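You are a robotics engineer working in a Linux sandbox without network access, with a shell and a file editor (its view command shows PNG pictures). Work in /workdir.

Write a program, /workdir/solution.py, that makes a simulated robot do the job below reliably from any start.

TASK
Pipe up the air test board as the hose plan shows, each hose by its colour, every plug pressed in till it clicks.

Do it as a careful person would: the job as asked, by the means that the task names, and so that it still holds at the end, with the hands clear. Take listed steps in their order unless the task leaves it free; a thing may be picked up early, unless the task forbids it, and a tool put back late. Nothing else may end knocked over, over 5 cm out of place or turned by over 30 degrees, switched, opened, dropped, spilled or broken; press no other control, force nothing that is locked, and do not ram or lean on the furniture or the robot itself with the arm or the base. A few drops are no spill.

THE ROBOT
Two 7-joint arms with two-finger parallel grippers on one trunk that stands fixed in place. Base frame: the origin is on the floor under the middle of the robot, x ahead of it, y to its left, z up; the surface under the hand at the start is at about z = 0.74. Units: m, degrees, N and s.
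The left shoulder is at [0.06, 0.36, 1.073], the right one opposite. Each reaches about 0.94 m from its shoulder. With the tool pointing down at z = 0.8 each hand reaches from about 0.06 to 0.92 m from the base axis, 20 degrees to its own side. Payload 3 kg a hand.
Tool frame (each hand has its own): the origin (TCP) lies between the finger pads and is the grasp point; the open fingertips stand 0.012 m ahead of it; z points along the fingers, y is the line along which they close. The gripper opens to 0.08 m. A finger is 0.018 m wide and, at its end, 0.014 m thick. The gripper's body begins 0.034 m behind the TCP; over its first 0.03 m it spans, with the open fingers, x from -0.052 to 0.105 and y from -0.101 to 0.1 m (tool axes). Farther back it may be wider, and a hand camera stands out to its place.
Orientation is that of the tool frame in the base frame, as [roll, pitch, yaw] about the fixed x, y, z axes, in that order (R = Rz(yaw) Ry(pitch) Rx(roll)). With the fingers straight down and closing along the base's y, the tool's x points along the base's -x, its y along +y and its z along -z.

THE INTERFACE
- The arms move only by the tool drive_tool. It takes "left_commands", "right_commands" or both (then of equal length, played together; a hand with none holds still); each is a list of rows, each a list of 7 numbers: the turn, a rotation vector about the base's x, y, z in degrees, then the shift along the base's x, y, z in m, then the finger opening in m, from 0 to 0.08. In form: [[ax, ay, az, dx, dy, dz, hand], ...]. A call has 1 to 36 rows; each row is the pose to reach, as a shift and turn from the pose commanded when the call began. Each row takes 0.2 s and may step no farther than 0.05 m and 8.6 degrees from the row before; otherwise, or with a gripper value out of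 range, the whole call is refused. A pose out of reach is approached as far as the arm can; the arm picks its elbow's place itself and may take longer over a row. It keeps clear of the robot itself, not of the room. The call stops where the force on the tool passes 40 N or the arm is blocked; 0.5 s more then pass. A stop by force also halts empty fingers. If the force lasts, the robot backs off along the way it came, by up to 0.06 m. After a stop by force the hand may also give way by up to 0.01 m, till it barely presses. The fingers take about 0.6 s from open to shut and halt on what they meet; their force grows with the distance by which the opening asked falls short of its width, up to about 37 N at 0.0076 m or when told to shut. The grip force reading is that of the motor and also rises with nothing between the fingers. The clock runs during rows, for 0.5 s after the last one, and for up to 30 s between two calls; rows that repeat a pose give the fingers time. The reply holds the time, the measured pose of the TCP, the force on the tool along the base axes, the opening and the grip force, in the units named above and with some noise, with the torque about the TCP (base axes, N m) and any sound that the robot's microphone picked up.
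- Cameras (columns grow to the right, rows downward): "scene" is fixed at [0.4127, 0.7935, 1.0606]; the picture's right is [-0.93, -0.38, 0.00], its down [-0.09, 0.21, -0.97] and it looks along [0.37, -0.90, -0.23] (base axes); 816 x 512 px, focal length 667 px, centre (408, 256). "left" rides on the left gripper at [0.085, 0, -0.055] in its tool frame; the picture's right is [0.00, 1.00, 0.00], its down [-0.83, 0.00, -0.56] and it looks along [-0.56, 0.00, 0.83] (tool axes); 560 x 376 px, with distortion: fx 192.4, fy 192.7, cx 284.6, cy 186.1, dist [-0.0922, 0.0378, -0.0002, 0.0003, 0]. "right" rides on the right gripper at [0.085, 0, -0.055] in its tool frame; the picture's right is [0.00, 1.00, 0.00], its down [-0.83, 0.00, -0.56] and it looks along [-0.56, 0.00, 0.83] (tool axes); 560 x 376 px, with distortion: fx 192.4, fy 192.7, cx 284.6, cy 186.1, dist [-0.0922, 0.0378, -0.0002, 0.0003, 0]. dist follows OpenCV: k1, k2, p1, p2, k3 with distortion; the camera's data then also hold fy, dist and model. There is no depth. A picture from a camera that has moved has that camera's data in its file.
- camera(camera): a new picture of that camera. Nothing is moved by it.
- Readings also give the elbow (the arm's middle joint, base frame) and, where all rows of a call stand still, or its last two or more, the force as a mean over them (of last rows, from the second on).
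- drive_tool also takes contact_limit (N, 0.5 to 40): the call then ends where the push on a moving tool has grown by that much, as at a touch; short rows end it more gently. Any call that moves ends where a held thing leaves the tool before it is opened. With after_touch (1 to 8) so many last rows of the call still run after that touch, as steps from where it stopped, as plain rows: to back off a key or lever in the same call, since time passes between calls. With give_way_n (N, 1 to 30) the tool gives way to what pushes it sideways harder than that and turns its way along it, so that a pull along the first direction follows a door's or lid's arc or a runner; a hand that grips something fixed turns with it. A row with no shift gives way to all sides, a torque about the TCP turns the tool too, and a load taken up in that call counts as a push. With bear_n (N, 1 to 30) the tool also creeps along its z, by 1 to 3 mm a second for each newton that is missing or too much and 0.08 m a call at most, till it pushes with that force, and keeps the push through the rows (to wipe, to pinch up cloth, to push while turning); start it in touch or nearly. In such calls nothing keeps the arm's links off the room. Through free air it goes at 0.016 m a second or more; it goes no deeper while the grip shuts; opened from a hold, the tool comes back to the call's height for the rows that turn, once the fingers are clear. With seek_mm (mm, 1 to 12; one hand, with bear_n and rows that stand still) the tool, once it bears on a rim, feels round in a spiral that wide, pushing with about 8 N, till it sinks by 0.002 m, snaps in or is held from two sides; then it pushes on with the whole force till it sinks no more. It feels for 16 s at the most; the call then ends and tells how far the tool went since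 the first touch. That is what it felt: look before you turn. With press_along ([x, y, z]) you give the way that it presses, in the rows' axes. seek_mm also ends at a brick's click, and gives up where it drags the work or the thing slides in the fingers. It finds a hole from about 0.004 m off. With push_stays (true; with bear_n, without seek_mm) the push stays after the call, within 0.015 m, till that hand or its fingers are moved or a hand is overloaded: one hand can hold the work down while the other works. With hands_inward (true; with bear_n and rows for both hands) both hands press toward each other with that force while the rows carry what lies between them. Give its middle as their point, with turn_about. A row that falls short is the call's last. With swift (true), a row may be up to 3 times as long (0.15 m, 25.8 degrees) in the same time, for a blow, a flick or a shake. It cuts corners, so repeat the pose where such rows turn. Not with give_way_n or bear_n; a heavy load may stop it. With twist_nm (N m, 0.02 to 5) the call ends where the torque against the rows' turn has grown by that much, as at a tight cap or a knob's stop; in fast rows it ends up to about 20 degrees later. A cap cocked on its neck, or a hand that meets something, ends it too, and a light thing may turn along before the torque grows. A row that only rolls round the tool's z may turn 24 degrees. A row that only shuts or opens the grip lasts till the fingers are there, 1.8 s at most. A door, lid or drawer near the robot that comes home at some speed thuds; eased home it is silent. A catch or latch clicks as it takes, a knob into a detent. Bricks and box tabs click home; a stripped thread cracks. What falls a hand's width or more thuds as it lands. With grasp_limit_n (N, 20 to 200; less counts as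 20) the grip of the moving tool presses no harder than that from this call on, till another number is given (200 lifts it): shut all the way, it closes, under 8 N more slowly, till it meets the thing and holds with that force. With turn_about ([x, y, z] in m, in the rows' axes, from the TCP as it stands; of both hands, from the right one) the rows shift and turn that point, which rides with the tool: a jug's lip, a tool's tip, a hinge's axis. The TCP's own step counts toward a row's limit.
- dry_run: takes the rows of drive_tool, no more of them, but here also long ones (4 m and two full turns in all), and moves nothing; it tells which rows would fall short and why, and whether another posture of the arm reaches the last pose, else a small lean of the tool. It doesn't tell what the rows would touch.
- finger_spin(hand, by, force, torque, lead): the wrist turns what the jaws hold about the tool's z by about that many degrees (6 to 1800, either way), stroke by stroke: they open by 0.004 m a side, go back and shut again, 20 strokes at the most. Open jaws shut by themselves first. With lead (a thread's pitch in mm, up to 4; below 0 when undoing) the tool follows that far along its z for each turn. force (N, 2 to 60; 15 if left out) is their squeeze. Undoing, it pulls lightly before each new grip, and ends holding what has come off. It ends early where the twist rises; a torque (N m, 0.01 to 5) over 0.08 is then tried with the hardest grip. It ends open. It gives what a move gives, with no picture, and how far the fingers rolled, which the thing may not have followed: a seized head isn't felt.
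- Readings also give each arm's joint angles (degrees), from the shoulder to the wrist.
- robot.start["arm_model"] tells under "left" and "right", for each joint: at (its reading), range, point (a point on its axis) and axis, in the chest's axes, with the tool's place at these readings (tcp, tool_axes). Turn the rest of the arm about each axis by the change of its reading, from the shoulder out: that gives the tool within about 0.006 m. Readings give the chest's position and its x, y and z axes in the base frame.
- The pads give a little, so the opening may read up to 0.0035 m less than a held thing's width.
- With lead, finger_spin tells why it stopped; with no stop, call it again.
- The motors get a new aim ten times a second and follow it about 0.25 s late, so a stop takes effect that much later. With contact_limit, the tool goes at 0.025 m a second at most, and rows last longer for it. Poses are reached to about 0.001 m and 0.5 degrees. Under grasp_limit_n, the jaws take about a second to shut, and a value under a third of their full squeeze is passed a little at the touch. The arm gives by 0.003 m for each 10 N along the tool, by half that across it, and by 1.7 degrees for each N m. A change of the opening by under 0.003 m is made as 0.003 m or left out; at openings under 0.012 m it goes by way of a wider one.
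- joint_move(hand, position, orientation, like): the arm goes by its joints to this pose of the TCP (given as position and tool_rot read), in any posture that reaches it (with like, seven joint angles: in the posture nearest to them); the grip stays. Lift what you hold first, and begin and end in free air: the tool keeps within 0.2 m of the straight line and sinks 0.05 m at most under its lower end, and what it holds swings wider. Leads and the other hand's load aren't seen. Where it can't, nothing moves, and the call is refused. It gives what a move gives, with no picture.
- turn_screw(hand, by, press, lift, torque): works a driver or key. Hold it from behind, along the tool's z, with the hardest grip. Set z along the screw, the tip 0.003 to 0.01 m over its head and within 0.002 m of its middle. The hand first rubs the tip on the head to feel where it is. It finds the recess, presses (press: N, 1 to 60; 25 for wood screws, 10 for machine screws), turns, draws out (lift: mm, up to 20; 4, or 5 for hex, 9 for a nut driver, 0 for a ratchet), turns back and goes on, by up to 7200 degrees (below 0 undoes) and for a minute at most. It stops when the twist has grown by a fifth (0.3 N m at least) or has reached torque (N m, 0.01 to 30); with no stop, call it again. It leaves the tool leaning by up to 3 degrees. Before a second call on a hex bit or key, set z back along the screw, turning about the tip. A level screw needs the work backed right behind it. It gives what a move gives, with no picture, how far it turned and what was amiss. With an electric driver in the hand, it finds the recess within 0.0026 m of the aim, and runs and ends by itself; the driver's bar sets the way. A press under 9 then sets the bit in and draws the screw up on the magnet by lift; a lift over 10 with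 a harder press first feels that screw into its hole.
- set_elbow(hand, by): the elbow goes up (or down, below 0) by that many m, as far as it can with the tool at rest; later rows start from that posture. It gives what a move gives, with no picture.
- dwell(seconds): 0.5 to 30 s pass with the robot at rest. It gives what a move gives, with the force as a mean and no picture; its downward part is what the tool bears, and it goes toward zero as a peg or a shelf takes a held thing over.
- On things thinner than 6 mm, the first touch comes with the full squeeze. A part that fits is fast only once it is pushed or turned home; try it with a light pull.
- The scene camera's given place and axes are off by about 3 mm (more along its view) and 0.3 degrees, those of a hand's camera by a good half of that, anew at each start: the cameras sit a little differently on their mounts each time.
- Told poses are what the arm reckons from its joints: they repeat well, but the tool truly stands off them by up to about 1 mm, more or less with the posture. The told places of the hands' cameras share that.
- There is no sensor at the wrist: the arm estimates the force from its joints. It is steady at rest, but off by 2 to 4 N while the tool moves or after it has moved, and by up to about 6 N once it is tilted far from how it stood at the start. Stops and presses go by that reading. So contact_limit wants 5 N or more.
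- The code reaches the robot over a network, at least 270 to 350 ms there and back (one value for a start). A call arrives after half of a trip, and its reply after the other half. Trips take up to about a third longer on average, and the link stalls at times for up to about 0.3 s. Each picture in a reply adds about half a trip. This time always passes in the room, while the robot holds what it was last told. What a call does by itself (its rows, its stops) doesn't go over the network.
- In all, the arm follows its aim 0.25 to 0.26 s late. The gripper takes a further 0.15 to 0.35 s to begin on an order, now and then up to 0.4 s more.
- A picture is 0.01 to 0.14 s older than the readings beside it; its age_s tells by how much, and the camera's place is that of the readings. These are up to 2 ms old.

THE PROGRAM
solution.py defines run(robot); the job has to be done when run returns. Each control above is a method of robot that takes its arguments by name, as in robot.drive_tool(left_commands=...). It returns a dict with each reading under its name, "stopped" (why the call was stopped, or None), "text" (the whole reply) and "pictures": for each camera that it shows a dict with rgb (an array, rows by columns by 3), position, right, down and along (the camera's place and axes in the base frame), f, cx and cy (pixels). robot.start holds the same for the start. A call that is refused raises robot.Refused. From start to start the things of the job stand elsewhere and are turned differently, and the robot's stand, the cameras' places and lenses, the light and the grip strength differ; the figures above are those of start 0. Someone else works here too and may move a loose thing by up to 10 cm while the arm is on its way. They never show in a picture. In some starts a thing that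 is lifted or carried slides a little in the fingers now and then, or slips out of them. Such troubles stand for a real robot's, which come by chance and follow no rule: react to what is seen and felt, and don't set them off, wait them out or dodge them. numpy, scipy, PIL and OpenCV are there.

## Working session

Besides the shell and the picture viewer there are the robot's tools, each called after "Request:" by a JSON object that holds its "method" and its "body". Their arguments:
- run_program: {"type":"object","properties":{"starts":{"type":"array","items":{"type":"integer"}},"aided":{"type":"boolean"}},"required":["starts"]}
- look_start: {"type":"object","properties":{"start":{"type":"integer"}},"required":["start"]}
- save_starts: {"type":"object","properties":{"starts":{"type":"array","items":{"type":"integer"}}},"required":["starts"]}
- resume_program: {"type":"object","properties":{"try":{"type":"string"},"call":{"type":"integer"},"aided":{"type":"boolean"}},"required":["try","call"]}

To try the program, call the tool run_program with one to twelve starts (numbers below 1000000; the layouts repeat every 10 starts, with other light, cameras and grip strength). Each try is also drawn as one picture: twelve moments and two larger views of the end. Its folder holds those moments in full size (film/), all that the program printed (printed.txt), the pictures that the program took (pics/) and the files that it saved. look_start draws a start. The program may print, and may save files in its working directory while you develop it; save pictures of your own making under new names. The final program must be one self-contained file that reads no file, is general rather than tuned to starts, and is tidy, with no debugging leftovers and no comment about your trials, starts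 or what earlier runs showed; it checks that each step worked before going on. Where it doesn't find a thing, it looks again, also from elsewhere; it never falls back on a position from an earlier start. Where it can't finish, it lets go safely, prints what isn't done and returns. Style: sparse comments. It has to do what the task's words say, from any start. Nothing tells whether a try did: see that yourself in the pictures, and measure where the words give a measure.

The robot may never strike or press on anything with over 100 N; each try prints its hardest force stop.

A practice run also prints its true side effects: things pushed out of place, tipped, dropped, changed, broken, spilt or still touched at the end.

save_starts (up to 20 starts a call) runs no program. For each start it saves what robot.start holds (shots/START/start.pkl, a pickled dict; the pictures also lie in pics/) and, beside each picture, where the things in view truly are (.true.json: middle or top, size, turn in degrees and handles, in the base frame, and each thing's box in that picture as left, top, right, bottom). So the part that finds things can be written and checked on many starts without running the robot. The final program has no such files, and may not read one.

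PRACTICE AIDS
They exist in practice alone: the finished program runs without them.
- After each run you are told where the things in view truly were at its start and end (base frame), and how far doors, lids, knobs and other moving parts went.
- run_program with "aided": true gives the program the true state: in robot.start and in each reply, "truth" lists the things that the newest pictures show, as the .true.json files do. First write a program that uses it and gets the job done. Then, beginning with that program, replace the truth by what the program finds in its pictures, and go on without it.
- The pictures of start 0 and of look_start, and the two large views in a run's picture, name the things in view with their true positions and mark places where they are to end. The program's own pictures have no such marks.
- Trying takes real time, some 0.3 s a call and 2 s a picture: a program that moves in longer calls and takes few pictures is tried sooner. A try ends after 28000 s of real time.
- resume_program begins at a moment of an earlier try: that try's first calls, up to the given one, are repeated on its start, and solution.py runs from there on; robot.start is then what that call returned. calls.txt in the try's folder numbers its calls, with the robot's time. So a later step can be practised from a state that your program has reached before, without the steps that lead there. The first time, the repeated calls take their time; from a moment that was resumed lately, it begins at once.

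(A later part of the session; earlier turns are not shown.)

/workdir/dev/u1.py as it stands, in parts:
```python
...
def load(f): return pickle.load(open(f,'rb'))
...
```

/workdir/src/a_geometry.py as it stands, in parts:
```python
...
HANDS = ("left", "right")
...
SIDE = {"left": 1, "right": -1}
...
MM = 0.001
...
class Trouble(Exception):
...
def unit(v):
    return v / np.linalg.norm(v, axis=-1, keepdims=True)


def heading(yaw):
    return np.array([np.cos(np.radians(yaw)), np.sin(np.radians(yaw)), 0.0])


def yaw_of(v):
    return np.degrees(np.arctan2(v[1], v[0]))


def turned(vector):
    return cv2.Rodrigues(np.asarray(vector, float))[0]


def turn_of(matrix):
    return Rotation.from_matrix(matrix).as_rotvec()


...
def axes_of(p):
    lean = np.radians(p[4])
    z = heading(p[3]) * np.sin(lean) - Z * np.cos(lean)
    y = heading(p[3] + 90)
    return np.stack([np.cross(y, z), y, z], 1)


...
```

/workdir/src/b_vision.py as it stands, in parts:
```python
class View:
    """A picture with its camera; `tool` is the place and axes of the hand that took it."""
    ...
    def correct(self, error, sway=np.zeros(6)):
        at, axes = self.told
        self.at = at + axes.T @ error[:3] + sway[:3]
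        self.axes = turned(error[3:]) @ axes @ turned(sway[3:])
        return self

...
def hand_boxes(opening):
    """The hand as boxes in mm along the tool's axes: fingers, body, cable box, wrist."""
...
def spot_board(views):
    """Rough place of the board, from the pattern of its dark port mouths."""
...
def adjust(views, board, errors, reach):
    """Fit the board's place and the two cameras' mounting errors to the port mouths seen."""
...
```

View /workdir/v/a.png

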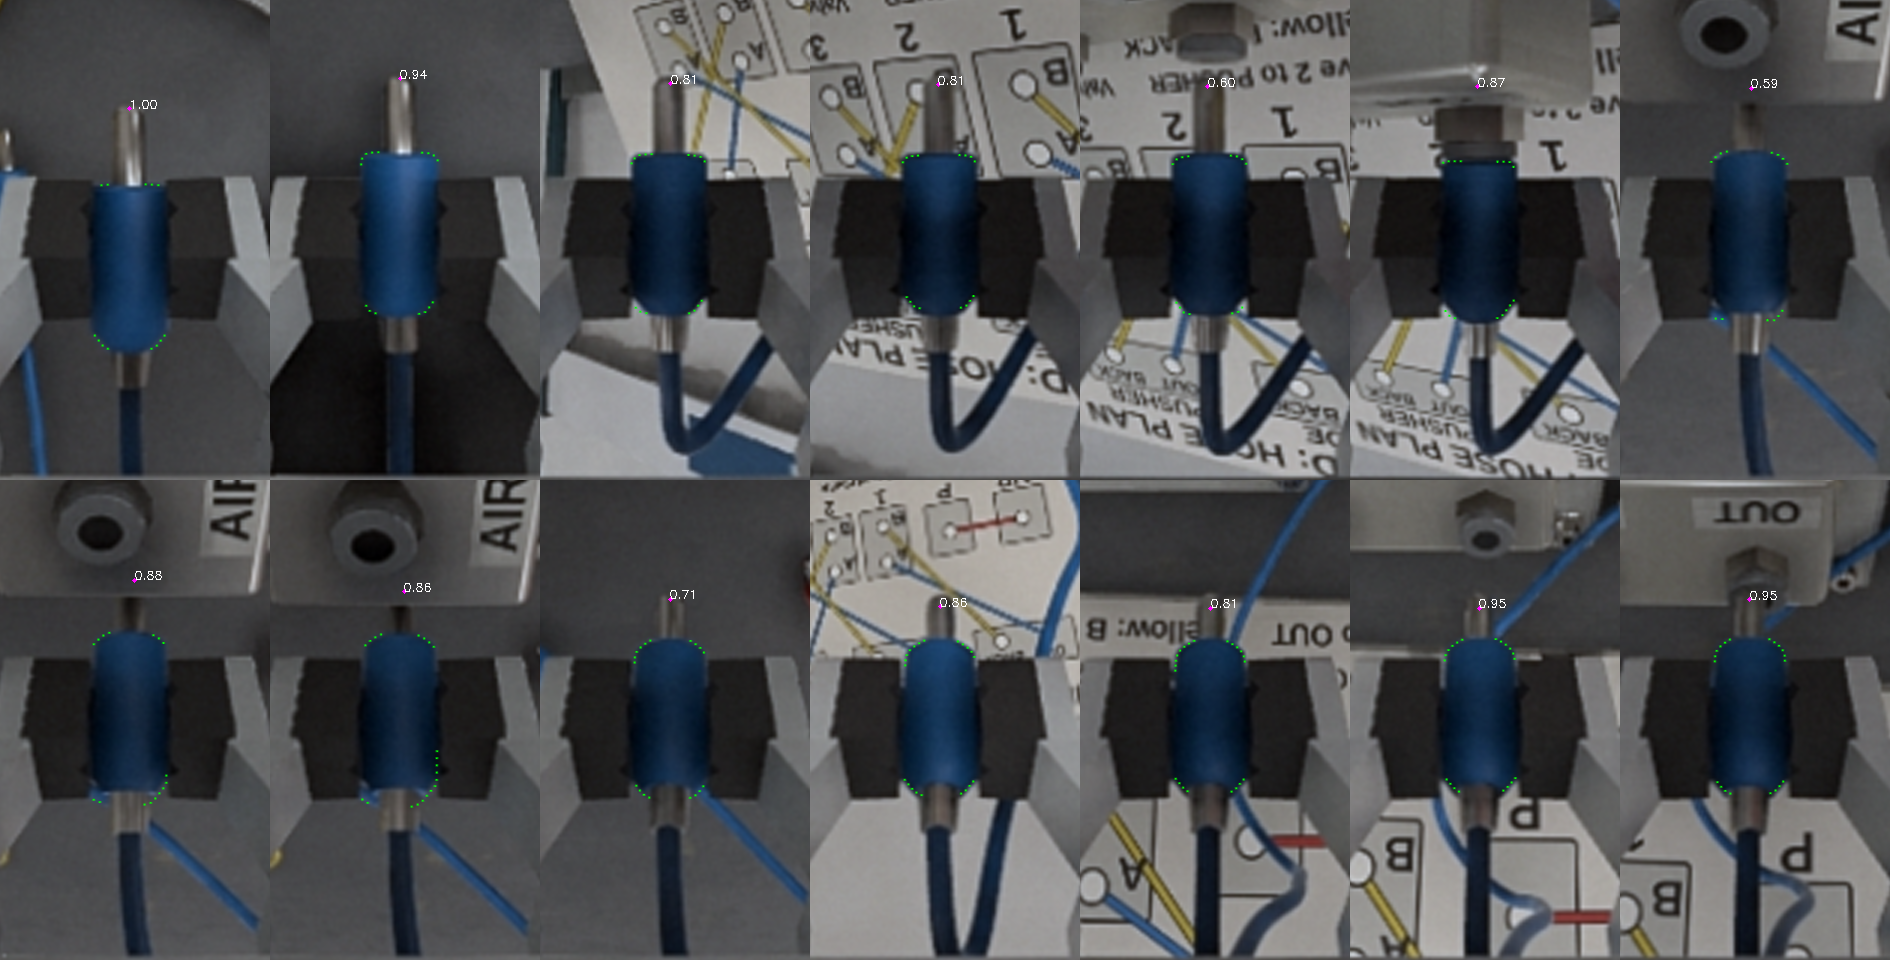

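```bash
cd /workdir; cat > src/c_motion.py <<'EOF'

class Arm:
    """The arm's kinematics, to tell beforehand which poses it reaches."""

    def __init__(self, start, hand):
        model, chest = start["arm_model"][hand], np.array(start["chest position"])
        self.zero, self.limits = np.radians(model["at"]), np.radians(model["range"])
        self.points, self.axes = np.array(model["point"]) + chest, unit(np.array(model["axis"]))
        u, _, v = np.linalg.svd(np.array(model["tool_axes"]).T)
        self.tool = np.array(model["tcp"]) + chest, u @ v
        self.home = pose((0.58, 0.3 * SIDE[hand], 1.03), 0, 0)
        self.posture = self.follow(self.zero, steps([pose(self.tool[0], 0, 0), self.home]))

    def forward(self, joints):
        turn, shift, points, axes = np.eye(3), np.zeros(3), [], []
        for point, axis, angle in zip(self.points, self.axes, joints - self.zero):
            points.append(turn @ point + shift)
            axes.append(turn @ axis)
            turn = turn @ turned(axis * angle)
            shift = points[-1] - turn @ point
        at = turn @ self.tool[0] + shift
        return at, turn @ self.tool[1], np.vstack([np.cross(axes, at - np.array(points)).T, np.transpose(axes)])

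    def follow(self, joints, path):
        """The joint angles at the end of the path; None if it leads out of reach."""
        for p in path:
            for _ in range(3):
                at, axes, slope = self.forward(joints)
                error = np.r_[p[:3] - at, cv2.Rodrigues(axes_of(p) @ axes.T)[0].ravel()]
                joints = joints + slope.T @ np.linalg.solve(slope @ slope.T + 1e-5 * np.eye(6), error)
            room = np.minimum(joints - self.limits[:, 0], self.limits[:, 1] - joints)
            if np.linalg.norm(error) > 0.003 or room.min() < np.radians(6) or joints[3] < np.radians(42):
                return None
        return joints

    def reaches(self, *poses):
        return self.follow(self.posture, steps([self.home, *poses], 0.08, 15)) is not None


def span_of(a, b, step, turn):
    return max(np.linalg.norm(b[:3] - a[:3]) / step, np.linalg.norm(b[3:] - a[3:]) / turn)


def steps(poses, step=0.02, turn=5):
    path = []
    for a, b in zip(poses, poses[1:]):
        count = max(1, int(np.ceil(span_of(a, b, step, turn))))
        path += [a + (b - a) * k / count for k in range(1, count + 1)]
    return path


def hand_shell(opening):
    """Points on the hand's surface, in the tool's axes."""
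    points = []
    for box in hand_boxes(opening):
        pitch = 3.5 if box[1] < 11 and box[0] > -11 else 7 if box[4] > -100 else 14
        lines = [np.linspace(a, b, int((b - a) / pitch) + 2) for a, b in box.reshape(3, 2)]
        cells = np.stack(np.meshgrid(*lines), -1).reshape(-1, 3)
        points.append(cells[np.any((cells == box[::2]) | (cells == box[1::2]), 1)])
    for a, b in (((75, -58), (93, -46)), ((93, -46), (109, -66)), ((109, -66), (92, -80)), ((75, -58), (30, -90))):
        points += [[(x, y, z) for y in (-12.5, -6, 0, 6, 12.5)] for x, z in np.linspace(a, b, 7)]
    return np.concatenate(points) * MM


def box_gap(points, boxes):
    """Least distance of the points from the boxes; below 0 inside."""
    boxes = np.array(boxes, float)
    out = np.maximum(boxes[:, ::2] - points[:, None], points[:, None] - boxes[:, 1::2])
    return np.min(np.linalg.norm(out.clip(0), axis=2) + out.max(2).clip(None, 0))


class Hands:
    """Both hands: their commanded poses, what they hold, and their cameras."""

    def __init__(self, robot):
        self.robot, self.reading = robot, robot.start
        self.arms = {h: Arm(robot.start, h) for h in HANDS}
        self.aim = {h: self.measured(h) for h in HANDS}
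        self.opening = {h: min(0.08, self.width(h)) for h in HANDS}
        self.held = dict.fromkeys(HANDS)
        self.heard = []
        self.errors = {h: np.zeros(6) for h in HANDS}
        self.mounts = {}
        for h in HANDS:
            (at, axes), view = self.measured(h), View(robot.start["pictures"][h])
            self.mounts[h] = axes.T @ (view.at - at), view.axes @ axes

    def measured(self, hand):
        axes = Rotation.from_euler("xyz", self.reading[hand + "_tool_rot"], degrees=True).as_matrix()
        return np.array(self.reading[hand + "_position"]), axes

    def width(self, hand):
        return self.reading[hand + "_grip_width"]

    def force(self, hand):
        return np.array(self.reading[hand + "_contact_force"])

    def joints(self, hand):
        return np.radians(self.reading[hand + "_joint angles"])

    def pose(self, hand):
        at, axes = self.aim[hand]
        yaw = yaw_of(np.cross(axes[:, 1], Z))
        yaw += 360 * (yaw < -150) if hand == "left" else -360 * (yaw > 170)
        return pose(at, yaw, np.degrees(np.arctan2(axes[:, 2] @ heading(yaw), -axes[2, 2])))

    def look(self, hand):
        picture = self.robot.camera(camera=hand)["pictures"][hand]
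        return View(picture, hand, self.mounts[hand], self.width(hand)).correct(self.errors[hand])

    def move(self, *legs):
        """Run the legs one after the other. A leg maps hands to poses, and may give `step` (m a row),
        `smooth`, `grip` (hand: opening) and `wait` (rows at its end)."""
        now, grips, rows = {h: self.pose(h) for h in HANDS}, dict(self.opening), []
        used = [h for h in HANDS if any(h in leg or h in leg.get("grip", ()) for leg in legs)]
        for leg in legs:
            grips = {**grips, **leg.get("grip", {})}
            to = {h: leg.get(h, now[h]) for h in used}
            span = max(span_of(now[h], to[h], leg.get("step", 0.04), 7) for h in used)
            smooth = leg.get("smooth", False)
            count = max(1, int(np.ceil(span * (1.5 if smooth else 1))))
            for k in [*range(1, count + 1), *[count] * leg.get("wait", 0)]:
                share = 3 * (k / count) ** 2 - 2 * (k / count) ** 3 if smooth else k / count
                rows.append({h: (now[h] + (to[h] - now[h]) * share, grips[h]) for h in used})
            now.update(to)
        while rows:
            rows = self.send(rows)

    def send(self, rows):
        """Drive as many of the rows as fit in one call, and give back the rest."""
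        commands = {h: [np.zeros(7)] for h in rows[0]}
        count = 0
        for row in rows[:36]:
            new = {h: np.r_[np.degrees(turn_of(axes_of(p) @ self.aim[h][1].T)), p[:3] - self.aim[h][0], grip]
                   for h, (p, grip) in row.items()}
            if count and any(np.linalg.norm((new[h] - commands[h][-1])[:3]) > 8.4 for h in row):
                break
            for h in row:
                commands[h].append(new[h])
            count += 1
        self.take(self.robot.drive_tool(**{h + "_commands": np.array(c[1:]).tolist() for h, c in commands.items()}))
        short = "out of reach" in self.reading["text"]
        for h, (p, grip) in rows[count - 1].items():
            astray = short and np.linalg.norm(self.measured(h)[0] - p[:3]) > 0.002
            self.aim[h] = self.measured(h) if self.reading["stopped"] or astray else (p[:3], axes_of(p))
            self.opening[h] = 0.0 if self.held[h] and self.width(h) < 0.016 and self.reading["stopped"] else grip
            if astray:
                self.reading["stopped"] = self.reading["stopped"] or f"the {h} hand fell short"
        self.check_grips()
        if self.reading["stopped"]:
            raise Trouble(self.reading["stopped"])
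        return rows[count:]

    def take(self, reading):
        self.reading = reading
        self.heard += [line for line in reading["text"].split("\n") if line.startswith("heard")]

    def check_grips(self):
        lost = [h for h in HANDS if self.held[h] and self.width(h) < (0.010 if self.held[h].score else 0.0012)]
        for h in lost:
            self.held[h] = None
        if lost:
            raise Trouble(f"the hose slipped from the {lost[0]} hand")

    def unwind(self, hand):
        """With the hand at home, bring the elbow and wrist back to their usual posture."""
        arm = self.arms[hand]
        if np.abs(self.joints(hand) - arm.posture).max() > np.radians(12):
            self.take(self.robot.joint_move(hand=hand, position=arm.home[:3].tolist(), orientation=[180, 0, 180],
                                            like=np.degrees(arm.posture).tolist()))
            self.aim[hand] = self.measured(hand)

EOF
cat > dev/m9.py <<'EOF'
def run(robot):
    import pickle
    hands=Hands(robot)
    board=spot_board([View(p) for p in robot.start['pictures'].values()])
    views=[]
    for x,y,z,yaw,lean in ((60,135,135,0,5),(100,135,165,-10,45),(50,350,120,90,-34)):
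        hands.move({**{h:pose(board.at(x,SIDE[h]*y-7,z),SIDE[h]*yaw,lean) for h in HANDS},'wait':1,'grip':dict.fromkeys(HANDS,0.08 if yaw<50 else 0.028)})
        views+=[hands.look(h) for h in HANDS]
    E=hands.errors
    for reach in (0.007,0.003):
        board,E,good=adjust(views,board,E,reach)
    print(np.round(board.origin*1000,1),round(board.yaw,2),{h:np.round(e*1000,1).tolist() for h,e in E.items()},good,hands.reading['right_joint angles'])
    pickle.dump({'views':[{k:v for k,v in vars(w).items() if k not in ('grey','tints')} for w in views],'board':vars(board),'E':E},open('look.pkl','wb'))
EOF
cat src/a_geometry.py src/b_vision.py src/c_motion.py dev/m9.py > solution.py; python3 -c "
import pickle,time
exec(open('solution.py').read())
st=pickle.load(open('shots/0/start.pkl','rb'))
for h in HANDS:
    a=Arm(st,h); print(np.degrees(a.posture).round()); t=time.time(); print(a.reaches(pose((0.7,SIDE[h]*0.3,0.756),SIDE[h]*90,-45)),time.time()-t)
print(len(hand_shell(0.02)))
"
```

```text
[  6.  -2.   0. 127.   0.  55.   7.]
True 0.0034084320068359375
[  5.  -2.   2. 127.   0.  55.   7.]
True 0.0033249855041503906
2564
```

Request:
{"method": "run_program", "body": {"starts": [0,1,2,3,4,5,6,7,8,9], "aided": true}}

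```text
start 0: the program ran to its end; ended at 13 s after 9 calls; force stops 0; side effects: none; picture: runs/011_start0/film.png
truly, at the start (base frame, m): blue air hose middle [0.643, 0.302, 0.743]; blue hose plug middle [0.678, 0.207, 0.747], turned 31.0 degrees; blue hose plug middle [0.71, 0.226, 0.747], turned -150.0 degrees; blue air hose middle [0.732, -0.446, 0.743]; blue hose plug middle [0.703, -0.349, 0.747], turned 6.0 degrees; blue hose plug middle [0.741, -0.345, 0.747], turned -175.0 degrees; blue air hose middle [0.807, -0.415, 0.743]; blue hose plug middle [0.783, -0.317, 0.747], turned 3.0 degrees; blue hose plug middle [0.821, -0.315, 0.747], turned -178.0 degrees; yellow air hose middle [0.643, -0.453, 0.743]; yellow hose plug middle [0.613, -0.356, 0.747], turned -179.0 degrees; yellow hose plug middle [0.651, -0.352, 0.747], turned -176.0 degrees; yellow air hose middle [0.769, 0.268, 0.743]; yellow hose plug middle [0.765, 0.167, 0.747], turned 10.0 degrees; yellow hose plug middle [0.803, 0.172, 0.747], turned -173.0 degrees; yellow air hose middle [0.877, 0.311, 0.743]
truly, at the end (base frame, m): blue air hose middle [0.643, 0.302, 0.743]; blue hose plug middle [0.678, 0.207, 0.747], turned 31.0 degrees; blue hose plug middle [0.71, 0.226, 0.747], turned -150.0 degrees; blue air hose middle [0.732, -0.446, 0.743]; blue hose plug middle [0.703, -0.349, 0.747], turned 6.0 degrees; blue hose plug middle [0.741, -0.345, 0.747], turned -175.0 degrees; blue air hose middle [0.807, -0.415, 0.743]; blue hose plug middle [0.783, -0.317, 0.747], turned 3.0 degrees; blue hose plug middle [0.821, -0.315, 0.747], turned -178.0 degrees; yellow air hose middle [0.643, -0.453, 0.743]; yellow hose plug middle [0.613, -0.356, 0.747],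 turned -179.0 degrees; yellow hose plug middle [0.651, -0.352, 0.747], turned -176.0 degrees; yellow air hose middle [0.769, 0.268, 0.743]; yellow hose plug middle [0.765, 0.167, 0.747], turned 10.0 degrees; yellow hose plug middle [0.803, 0.172, 0.747], turned -173.0 degrees; yellow air hose middle [0.877, 0.311, 0.743]
[663.3 -54.4 797.6] -0.05 {'left': [0.9, 0.0, 0.7, -0.7, 0.5, -2.4], 'right': [1.3, -1.0, 1.7, 1.7, 0.6, -3.3]} 38 [-2.6, 33.8, -12.1, 95.1, 43.4, 67.9, 54.2]

start 1: the program ran to its end; ended at 13 s after 9 calls; force stops 0; side effects: none; picture: runs/011_start1/film.png
truly, at the start (base frame, m): blue air hose middle [0.663, 0.309, 0.743]; blue hose plug middle [0.666, 0.208, 0.747], turned 13.0 degrees; blue hose plug middle [0.703, 0.216, 0.747], turned -168.0 degrees; blue air hose middle [0.681, -0.43, 0.744]; blue hose plug middle [0.709, -0.334, 0.747], turned 154.0 degrees; blue hose plug middle [0.737, -0.345, 0.747], turned 154.0 degrees; blue air hose middle [0.849, -0.392, 0.743]; blue hose plug middle [0.848, -0.291, 0.747], turned -10.0 degrees; blue hose plug middle [0.885, -0.298, 0.747], turned 169.0 degrees; yellow air hose middle [0.641, -0.405, 0.744]; yellow hose plug middle [0.618, -0.304, 0.747], turned 5.0 degrees; yellow hose plug middle [0.65, -0.309, 0.747], turned 6.0 degrees; yellow air hose middle [0.796, 0.31, 0.743]; yellow hose plug middle [0.761, 0.215, 0.747], turned -7.0 degrees; yellow hose plug middle [0.798, 0.209, 0.747], turned 169.0 degrees; yellow air hose middle [0.862, 0.265, 0.743]
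truly, at the end (base frame, m): blue air hose middle [0.663, 0.309, 0.743]; blue hose plug middle [0.666, 0.208, 0.747], turned 13.0 degrees; blue hose plug middle [0.703, 0.216, 0.747], turned -168.0 degrees; blue air hose middle [0.681, -0.43, 0.744]; blue hose plug middle [0.709, -0.334, 0.747], turned 154.0 degrees; blue hose plug middle [0.737, -0.345, 0.747], turned 154.0 degrees; blue air hose middle [0.849, -0.392, 0.743]; blue hose plug middle [0.848, -0.291, 0.747], turned -10.0 degrees; blue hose plug middle [0.885, -0.298, 0.747], turned 169.0 degrees; yellow air hose middle [0.641, -0.405, 0.744]; yellow hose plug middle [0.618, -0.304, 0.747], turned 5.0 degrees; yellow hose plug middle [0.65, -0.309, 0.747], turned 6.0 degrees; yellow air hose middle [0.796, 0.31, 0.743]; yellow hose plug middle [0.761, 0.215, 0.747], turned -7.0 degrees; yellow hose plug middle [0.798, 0.209, 0.747], turned 169.0 degrees; yellow air hose middle [0.862, 0.265, 0.743]
[664.7 -53.9 797.8] 0.04 {'left': [-0.2, -0.2, 1.0, 1.2, -2.4, -0.1], 'right': [0.4, -1.4, -2.7, 2.8, -3.6, -0.8]} 37 [0.6, 34.5, -16.3, 94.6, 45.8, 69.3, 52.9]

start 2: the program ran to its end; ended at 13 s after 9 calls; force stops 0; side effects: none; picture: runs/011_start2/film.png
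truly, at the start (base frame, m): blue air hose middle [0.685, 0.319, 0.743]; blue hose plug middle [0.666, 0.219, 0.747], turned 0.0 degrees; blue hose plug middle [0.704, 0.219, 0.747], turned 179.0 degrees; blue air hose middle [0.723, -0.425, 0.743]; blue hose plug middle [0.702, -0.325, 0.747], turned 1.0 degrees; blue hose plug middle [0.74, -0.325, 0.747], turned -180.0 degrees; blue air hose middle [0.859, -0.424, 0.743]; blue hose plug middle [0.853, -0.322, 0.747], turned -7.0 degrees; blue hose plug middle [0.89, -0.327, 0.747], turned 172.0 degrees; yellow air hose middle [0.636, -0.396, 0.743]; yellow hose plug middle [0.616, -0.296, 0.747], turned 175.0 degrees; yellow hose plug middle [0.654, -0.296, 0.747], turned 178.0 degrees; yellow air hose middle [0.777, 0.27, 0.743]; yellow hose plug middle [0.746, 0.174, 0.747], turned -6.0 degrees; yellow hose plug middle [0.783, 0.168, 0.747], turned 171.0 degrees; yellow air hose middle [0.854, 0.281, 0.743]
truly, at the end (base frame, m): blue air hose middle [0.685, 0.319, 0.743]; blue hose plug middle [0.666, 0.219, 0.747], turned 0.0 degrees; blue hose plug middle [0.704, 0.219, 0.747], turned 179.0 degrees; blue air hose middle [0.723, -0.425, 0.743]; blue hose plug middle [0.702, -0.325, 0.747], turned 1.0 degrees; blue hose plug middle [0.74, -0.325, 0.747], turned -180.0 degrees; blue air hose middle [0.859, -0.424, 0.743]; blue hose plug middle [0.853, -0.322, 0.747], turned -7.0 degrees; blue hose plug middle [0.89, -0.327, 0.747], turned 172.0 degrees; yellow air hose middle [0.636, -0.396, 0.743]; yellow hose plug middle [0.616, -0.296, 0.747], turned 175.0 degrees; yellow hose plug middle [0.654, -0.296, 0.747], turned 178.0 degrees; yellow air hose middle [0.777, 0.27, 0.743]; yellow hose plug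 middle [0.746, 0.174, 0.747], turned -6.0 degrees; yellow hose plug middle [0.783, 0.168, 0.747], turned 171.0 degrees; yellow air hose middle [0.854, 0.281, 0.743]
[663.  -55.8 796.3] -0.24 {'left': [-0.2, 1.0, -2.2, 0.6, 2.3, 2.1], 'right': [0.0, 0.0, 0.0, 0.0, 0.0, -0.0]} 5 [0.5, 34.0, -14.5, 95.1, 45.1, 68.0, 54.2]

start 3: the program ran to its end; ended at 13 s after 9 calls; force stops 0; side effects: none; picture: runs/011_start3/film.png
truly, at the start (base frame, m): blue air hose middle [0.69, 0.296, 0.743]; blue hose plug middle [0.664, 0.198, 0.747], turned -4.0 degrees; blue hose plug middle [0.702, 0.196, 0.747], turned 175.0 degrees; blue air hose middle [0.719, -0.393, 0.743]; blue hose plug middle [0.701, -0.287, 0.747], turned 3.0 degrees; blue hose plug middle [0.739, -0.3, 0.747], turned -176.0 degrees; blue air hose middle [0.823, -0.433, 0.746]; blue hose plug middle [0.809, -0.336, 0.747], turned -168.0 degrees; blue hose plug middle [0.846, -0.336, 0.748], turned -177.0 degrees; yellow air hose middle [0.632, -0.423, 0.743]; yellow hose plug middle [0.616, -0.323, 0.747], turned 173.0 degrees; yellow hose plug middle [0.654, -0.324, 0.747], turned 176.0 degrees; yellow air hose middle [0.768, 0.303, 0.743]; yellow hose plug middle [0.757, 0.202, 0.747], turned 7.0 degrees; yellow hose plug middle [0.795, 0.205, 0.747], turned -176.0 degrees; yellow air hose middle [0.852, 0.295, 0.743]
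truly, at the end (base frame, m): blue air hose middle [0.69, 0.296, 0.743]; blue hose plug middle [0.664, 0.198, 0.747], turned -4.0 degrees; blue hose plug middle [0.702, 0.196, 0.747], turned 175.0 degrees; blue air hose middle [0.719, -0.393, 0.743]; blue hose plug middle [0.701, -0.287, 0.747], turned 3.0 degrees; blue hose plug middle [0.739, -0.3, 0.747], turned -176.0 degrees; blue air hose middle [0.823, -0.433, 0.746]; blue hose plug middle [0.809, -0.336, 0.747], turned -168.0 degrees; blue hose plug middle [0.846, -0.336, 0.748], turned -177.0 degrees; yellow air hose middle [0.632, -0.423, 0.743]; yellow hose plug middle [0.616, -0.323, 0.747], turned 173.0 degrees; yellow hose plug middle [0.654, -0.324, 0.747], turned 176.0 degrees; yellow air hose middle [0.768, 0.303, 0.743]; yellow hose plug middle [0.757, 0.202, 0.747], turned 7.0 degrees; yellow hose plug middle [0.795, 0.205, 0.747], turned -176.0 degrees; yellow air hose middle [0.852, 0.295, 0.743]
[663.1 -53.8 798.7] 0.11 {'left': [2.5, 1.0, 0.6, 2.0, -0.8, -0.4], 'right': [-1.1, 0.9, 1.0, 1.8, 2.0, -1.9]} 35 [-3.9, 33.6, -10.8, 95.3, 42.7, 67.8, 54.0]

start 4: the program ran to its end; ended at 13 s after 9 calls; force stops 0; side effects: none; picture: runs/011_start4/film.png
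truly, at the start (base frame, m): blue air hose middle [0.702, 0.344, 0.743]; blue hose plug middle [0.656, 0.254, 0.747], turned -16.0 degrees; blue hose plug middle [0.692, 0.243, 0.747], turned 163.0 degrees; blue air hose middle [0.735, -0.393, 0.743]; blue hose plug middle [0.7, -0.297, 0.747], turned 10.0 degrees; blue hose plug middle [0.738, -0.291, 0.747], turned -172.0 degrees; blue air hose middle [0.836, -0.328, 0.743]; blue hose plug middle [0.872, -0.233, 0.747], turned -31.0 degrees; blue hose plug middle [0.905, -0.253, 0.747], turned 148.0 degrees; yellow air hose middle [0.663, -0.385, 0.743]; yellow hose plug middle [0.622, -0.293, 0.747], turned -172.0 degrees; yellow hose plug middle [0.659, -0.284, 0.747], turned -170.0 degrees; yellow air hose middle [0.787, 0.352, 0.743]; yellow hose plug middle [0.752, 0.257, 0.747], turned -7.0 degrees; yellow hose plug middle [0.79, 0.25, 0.747], turned 169.0 degrees; yellow air hose middle [0.88, 0.319, 0.743]
truly, at the end (base frame, m): blue air hose middle [0.702, 0.344, 0.743]; blue hose plug middle [0.656, 0.254, 0.747], turned -16.0 degrees; blue hose plug middle [0.692, 0.243, 0.747], turned 163.0 degrees; blue air hose middle [0.735, -0.393, 0.743]; blue hose plug middle [0.7, -0.297, 0.747], turned 10.0 degrees; blue hose plug middle [0.738, -0.291, 0.747], turned -172.0 degrees; blue air hose middle [0.836, -0.328, 0.743]; blue hose plug middle [0.872, -0.233, 0.747], turned -31.0 degrees; blue hose plug middle [0.905, -0.253, 0.747], turned 148.0 degrees; yellow air hose middle [0.663, -0.385, 0.743]; yellow hose plug middle [0.622, -0.293, 0.747], turned -172.0 degrees; yellow hose plug middle [0.659, -0.284, 0.747], turned -170.0 degrees; yellow air hose middle [0.787, 0.352, 0.743]; yellow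 hose plug middle [0.752, 0.257, 0.747], turned -7.0 degrees; yellow hose plug middle [0.79, 0.25, 0.747], turned 169.0 degrees; yellow air hose middle [0.88, 0.319, 0.743]
[664.5  -3.6 798.1] 0.02 {'left': [1.4, -0.2, 1.0, 0.7, -1.0, 1.5], 'right': [1.4, -0.2, -0.2, 2.5, 1.6, 4.3]} 38 [0.2, 32.3, -9.8, 97.5, 44.2, 64.5, 56.8]

start 5: the program ran to its end; ended at 14 s after 9 calls; force stops 0; side effects: none; picture: runs/011_start5/film.png
truly, at the start (base frame, m): blue air hose middle [0.646, 0.312, 0.743]; blue hose plug middle [0.646, 0.211, 0.747], turned 11.0 degrees; blue hose plug middle [0.683, 0.219, 0.747], turned -170.0 degrees; blue air hose middle [0.691, -0.407, 0.743]; blue hose plug middle [0.687, -0.305, 0.747], turned -8.0 degrees; blue hose plug middle [0.725, -0.311, 0.747], turned 171.0 degrees; blue air hose middle [0.824, -0.388, 0.743]; blue hose plug middle [0.79, -0.293, 0.747], turned 9.0 degrees; blue hose plug middle [0.828, -0.287, 0.747], turned -172.0 degrees; yellow air hose middle [0.576, -0.41, 0.743]; yellow hose plug middle [0.562, -0.31, 0.747], turned 172.0 degrees; yellow hose plug middle [0.6, -0.312, 0.747], turned 175.0 degrees; yellow air hose middle [0.746, 0.315, 0.743]; yellow hose plug middle [0.758, 0.214, 0.747], turned 19.0 degrees; yellow hose plug middle [0.794, 0.225, 0.747], turned -164.0 degrees; yellow air hose middle [0.848, 0.275, 0.743]
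truly, at the end (base frame, m): blue air hose middle [0.646, 0.312, 0.743]; blue hose plug middle [0.646, 0.211, 0.747], turned 11.0 degrees; blue hose plug middle [0.683, 0.219, 0.747], turned -170.0 degrees; blue air hose middle [0.691, -0.407, 0.743]; blue hose plug middle [0.687, -0.305, 0.747], turned -8.0 degrees; blue hose plug middle [0.725, -0.311, 0.747], turned 171.0 degrees; blue air hose middle [0.824, -0.388, 0.743]; blue hose plug middle [0.79, -0.293, 0.747], turned 9.0 degrees; blue hose plug middle [0.828, -0.287, 0.747], turned -172.0 degrees; yellow air hose middle [0.576, -0.41, 0.743]; yellow hose plug middle [0.562, -0.31, 0.747], turned 172.0 degrees; yellow hose plug middle [0.6, -0.312, 0.747], turned 175.0 degrees; yellow air hose middle [0.746, 0.315, 0.743]; yellow hose plug middle [0.758, 0.214, 0.747], turned 19.0 degrees; yellow hose plug middle [0.794, 0.225, 0.747], turned -164.0 degrees; yellow air hose middle [0.848, 0.275, 0.743]
[664.4 -53.5 798.2] -0.04 {'left': [1.5, -0.3, -0.8, -2.9, -2.0, -0.1], 'right': [-0.1, 0.3, 0.9, 2.4, -1.8, -0.9]} 38 [-4.4, 34.3, -10.0, 94.0, 42.3, 67.8, 54.8]

start 6: the program ran to its end; ended at 13 s after 9 calls; force stops 0; side effects: none; picture: runs/011_start6/film.png
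truly, at the start (base frame, m): blue air hose middle [0.703, 0.381, 0.743]; blue hose plug middle [0.677, 0.283, 0.747], turned -4.0 degrees; blue hose plug middle [0.714, 0.28, 0.747], turned 175.0 degrees; blue air hose middle [0.688, -0.356, 0.743]; blue hose plug middle [0.662, -0.257, 0.747], turned 4.0 degrees; blue hose plug middle [0.7, -0.255, 0.747], turned -177.0 degrees; blue air hose middle [0.832, -0.399, 0.743]; blue hose plug middle [0.779, -0.312, 0.747], turned 21.0 degrees; blue hose plug middle [0.815, -0.299, 0.747], turned -160.0 degrees; yellow air hose middle [0.545, -0.331, 0.743]; yellow hose plug middle [0.574, -0.234, 0.747], turned -28.0 degrees; yellow hose plug middle [0.608, -0.251, 0.747], turned -27.0 degrees; yellow air hose middle [0.774, 0.334, 0.743]; yellow hose plug middle [0.751, 0.235, 0.747], turned -1.0 degrees; yellow hose plug middle [0.789, 0.233, 0.747], turned 176.0 degrees; yellow air hose middle [0.833, 0.359, 0.743]
truly, at the end (base frame, m): blue air hose middle [0.703, 0.381, 0.743]; blue hose plug middle [0.677, 0.283, 0.747], turned -4.0 degrees; blue hose plug middle [0.714, 0.28, 0.747], turned 175.0 degrees; blue air hose middle [0.688, -0.356, 0.743]; blue hose plug middle [0.662, -0.257, 0.747], turned 4.0 degrees; blue hose plug middle [0.7, -0.255, 0.747], turned -177.0 degrees; blue air hose middle [0.832, -0.399, 0.743]; blue hose plug middle [0.779, -0.312, 0.747], turned 21.0 degrees; blue hose plug middle [0.815, -0.299, 0.747], turned -160.0 degrees; yellow air hose middle [0.545, -0.331, 0.743]; yellow hose plug middle [0.574, -0.234, 0.747], turned -28.0 degrees; yellow hose plug middle [0.608, -0.251, 0.747], turned -27.0 degrees; yellow air hose middle [0.774, 0.334, 0.743]; yellow hose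 plug middle [0.751, 0.235, 0.747], turned -1.0 degrees; yellow hose plug middle [0.789, 0.233, 0.747], turned 176.0 degrees; yellow air hose middle [0.833, 0.359, 0.743]
[663.7  -4.5 797.9] -0.01 {'left': [0.4, -0.1, -0.5, 1.0, 1.6, -0.4], 'right': [1.8, 2.2, 1.0, 2.9, 1.0, 0.0]} 35 [1.1, 31.8, -11.0, 98.5, 44.6, 64.4, 56.3]

start 7: the program ran to its end; ended at 13 s after 9 calls; force stops 0; side effects: none; picture: runs/011_start7/film.png
truly, at the start (base frame, m): blue air hose middle [0.67, 0.375, 0.743]; blue hose plug middle [0.667, 0.274, 0.747], turned 10.0 degrees; blue hose plug middle [0.705, 0.281, 0.747], turned -171.0 degrees; blue air hose middle [0.673, -0.294, 0.745]; blue hose plug middle [0.699, -0.197, 0.747], turned 153.0 degrees; blue hose plug middle [0.735, -0.211, 0.747], turned 155.0 degrees; blue air hose middle [0.811, -0.295, 0.743]; blue hose plug middle [0.828, -0.195, 0.747], turned -20.0 degrees; blue hose plug middle [0.864, -0.208, 0.747], turned 159.0 degrees; yellow air hose middle [0.665, -0.315, 0.745]; yellow hose plug middle [0.595, -0.245, 0.747], turned 32.0 degrees; yellow hose plug middle [0.621, -0.223, 0.747], turned 18.0 degrees; yellow air hose middle [0.775, 0.417, 0.743]; yellow hose plug middle [0.759, 0.317, 0.747], turned 4.0 degrees; yellow hose plug middle [0.797, 0.318, 0.747], turned -179.0 degrees; yellow air hose middle [0.869, 0.391, 0.743]
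truly, at the end (base frame, m): blue air hose middle [0.67, 0.375, 0.743]; blue hose plug middle [0.667, 0.274, 0.747], turned 10.0 degrees; blue hose plug middle [0.705, 0.281, 0.747], turned -171.0 degrees; blue air hose middle [0.673, -0.294, 0.745]; blue hose plug middle [0.699, -0.197, 0.747], turned 153.0 degrees; blue hose plug middle [0.735, -0.211, 0.747], turned 155.0 degrees; blue air hose middle [0.811, -0.295, 0.743]; blue hose plug middle [0.828, -0.195, 0.747], turned -20.0 degrees; blue hose plug middle [0.864, -0.208, 0.747], turned 159.0 degrees; yellow air hose middle [0.665, -0.315, 0.745]; yellow hose plug middle [0.595, -0.245, 0.747], turned 32.0 degrees; yellow hose plug middle [0.621, -0.223, 0.747], turned 18.0 degrees; yellow air hose middle [0.775, 0.417, 0.743]; yellow hose plug middle [0.759, 0.317, 0.747], turned 4.0 degrees; yellow hose plug middle [0.797, 0.318, 0.747], turned -179.0 degrees; yellow air hose middle [0.869, 0.391, 0.743]
[669.  31. 798.] 0.0 {'left': [0.0, 0.0, 0.0, 0.0, 0.0, 0.0], 'right': [0.0, 0.0, 0.0, 0.0, 0.0, 0.0]} 0 [2.9, 32.3, -8.9, 97.8, 44.5, 62.5, 59.5]

start 8: the program ran to its end; ended at 13 s after 9 calls; force stops 0; side effects: none; picture: runs/011_start8/film.png
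truly, at the start (base frame, m): blue air hose middle [0.723, 0.229, 0.743]; blue hose plug middle [0.677, 0.14, 0.747], turned 161.0 degrees; blue hose plug middle [0.712, 0.128, 0.747], turned 162.0 degrees; blue air hose middle [0.706, -0.492, 0.743]; blue hose plug middle [0.705, -0.391, 0.747], turned -10.0 degrees; blue hose plug middle [0.743, -0.398, 0.747], turned 169.0 degrees; blue air hose middle [0.787, -0.463, 0.743]; blue hose plug middle [0.812, -0.365, 0.747], turned -25.0 degrees; blue hose plug middle [0.847, -0.381, 0.747], turned 154.0 degrees; yellow air hose middle [0.6, -0.447, 0.743]; yellow hose plug middle [0.617, -0.348, 0.747], turned 154.0 degrees; yellow hose plug middle [0.653, -0.361, 0.747], turned 157.0 degrees; yellow air hose middle [0.791, 0.223, 0.743]; yellow hose plug middle [0.76, 0.126, 0.747], turned -5.0 degrees; yellow hose plug middle [0.798, 0.123, 0.747], turned 173.0 degrees; yellow air hose middle [0.852, 0.238, 0.743]
truly, at the end (base frame, m): blue air hose middle [0.723, 0.229, 0.743]; blue hose plug middle [0.677, 0.14, 0.747], turned 161.0 degrees; blue hose plug middle [0.712, 0.128, 0.747], turned 162.0 degrees; blue air hose middle [0.706, -0.492, 0.743]; blue hose plug middle [0.705, -0.391, 0.747], turned -10.0 degrees; blue hose plug middle [0.743, -0.398, 0.747], turned 169.0 degrees; blue air hose middle [0.787, -0.463, 0.743]; blue hose plug middle [0.812, -0.365, 0.747], turned -25.0 degrees; blue hose plug middle [0.847, -0.381, 0.747], turned 154.0 degrees; yellow air hose middle [0.6, -0.447, 0.743]; yellow hose plug middle [0.617, -0.348, 0.747], turned 154.0 degrees; yellow hose plug middle [0.653, -0.361, 0.747], turned 157.0 degrees; yellow air hose middle [0.791, 0.223, 0.743]; yellow hose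 plug middle [0.76, 0.126, 0.747], turned -5.0 degrees; yellow hose plug middle [0.798, 0.123, 0.747], turned 173.0 degrees; yellow air hose middle [0.852, 0.238, 0.743]
[ 662.9 -104.3  797.9] -0.17 {'left': [0.4, 1.4, 1.1, 2.2, 0.8, 0.5], 'right': [0.4, -0.3, -2.0, 4.1, -1.7, 1.8]} 37 [-4.3, 36.7, -16.1, 90.6, 44.1, 72.9, 51.0]

start 9: the program ran to its end; ended at 13 s after 9 calls; force stops 0; side effects: none; picture: runs/011_start9/film.png
truly, at the start (base frame, m): blue air hose middle [0.678, 0.269, 0.743]; blue hose plug middle [0.672, 0.168, 0.747], turned 8.0 degrees; blue hose plug middle [0.71, 0.174, 0.747], turned -173.0 degrees; blue air hose middle [0.669, -0.443, 0.743]; blue hose plug middle [0.675, -0.342, 0.747], turned -14.0 degrees; blue hose plug middle [0.712, -0.351, 0.747], turned 165.0 degrees; blue air hose middle [0.834, -0.409, 0.743]; blue hose plug middle [0.776, -0.326, 0.747], turned 25.0 degrees; blue hose plug middle [0.811, -0.31, 0.747], turned -157.0 degrees; yellow air hose middle [0.599, -0.387, 0.743]; yellow hose plug middle [0.56, -0.294, 0.747], turned -173.0 degrees; yellow hose plug middle [0.597, -0.286, 0.747], turned -171.0 degrees; yellow air hose middle [0.763, 0.325, 0.744]; yellow hose plug middle [0.757, 0.225, 0.747], turned -176.0 degrees; yellow hose plug middle [0.776, 0.226, 0.747], turned 180.0 degrees; yellow air hose middle [0.801, 0.333, 0.744]
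truly, at the end (base frame, m): blue air hose middle [0.678, 0.269, 0.743]; blue hose plug middle [0.672, 0.168, 0.747], turned 8.0 degrees; blue hose plug middle [0.71, 0.174, 0.747], turned -173.0 degrees; blue air hose middle [0.669, -0.443, 0.743]; blue hose plug middle [0.675, -0.342, 0.747], turned -14.0 degrees; blue hose plug middle [0.712, -0.351, 0.747], turned 165.0 degrees; blue air hose middle [0.834, -0.409, 0.743]; blue hose plug middle [0.776, -0.326, 0.747], turned 25.0 degrees; blue hose plug middle [0.811, -0.31, 0.747], turned -157.0 degrees; yellow air hose middle [0.599, -0.387, 0.743]; yellow hose plug middle [0.56, -0.294, 0.747], turned -173.0 degrees; yellow hose plug middle [0.597, -0.286, 0.747], turned -171.0 degrees; yellow air hose middle [0.763, 0.325, 0.744]; yellow hose plug middle [0.757, 0.225, 0.747], turned -176.0 degrees; yellow hose plug middle [0.776, 0.226, 0.747], turned 180.0 degrees; yellow air hose middle [0.801, 0.333, 0.744]
[663.1 -53.5 797.5] -0.04 {'left': [-1.3, -0.0, -1.3, -0.2, 1.0, 4.1], 'right': [0.4, 0.2, -0.9, 4.5, 0.3, -2.9]} 28 [-1.7, 33.3, -14.1, 96.0, 44.2, 68.8, 52.8]
```

```bash
cd /workdir; ls runs
```

```text
002_start9
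003_start0
004_start0
005_start0
006_start0
007_start0
008_start0
009_start0
010_start0
011_start0
011_start1
011_start2
011_start3
011_start4
011_start5
011_start6
011_start7
011_start8
011_start9
```

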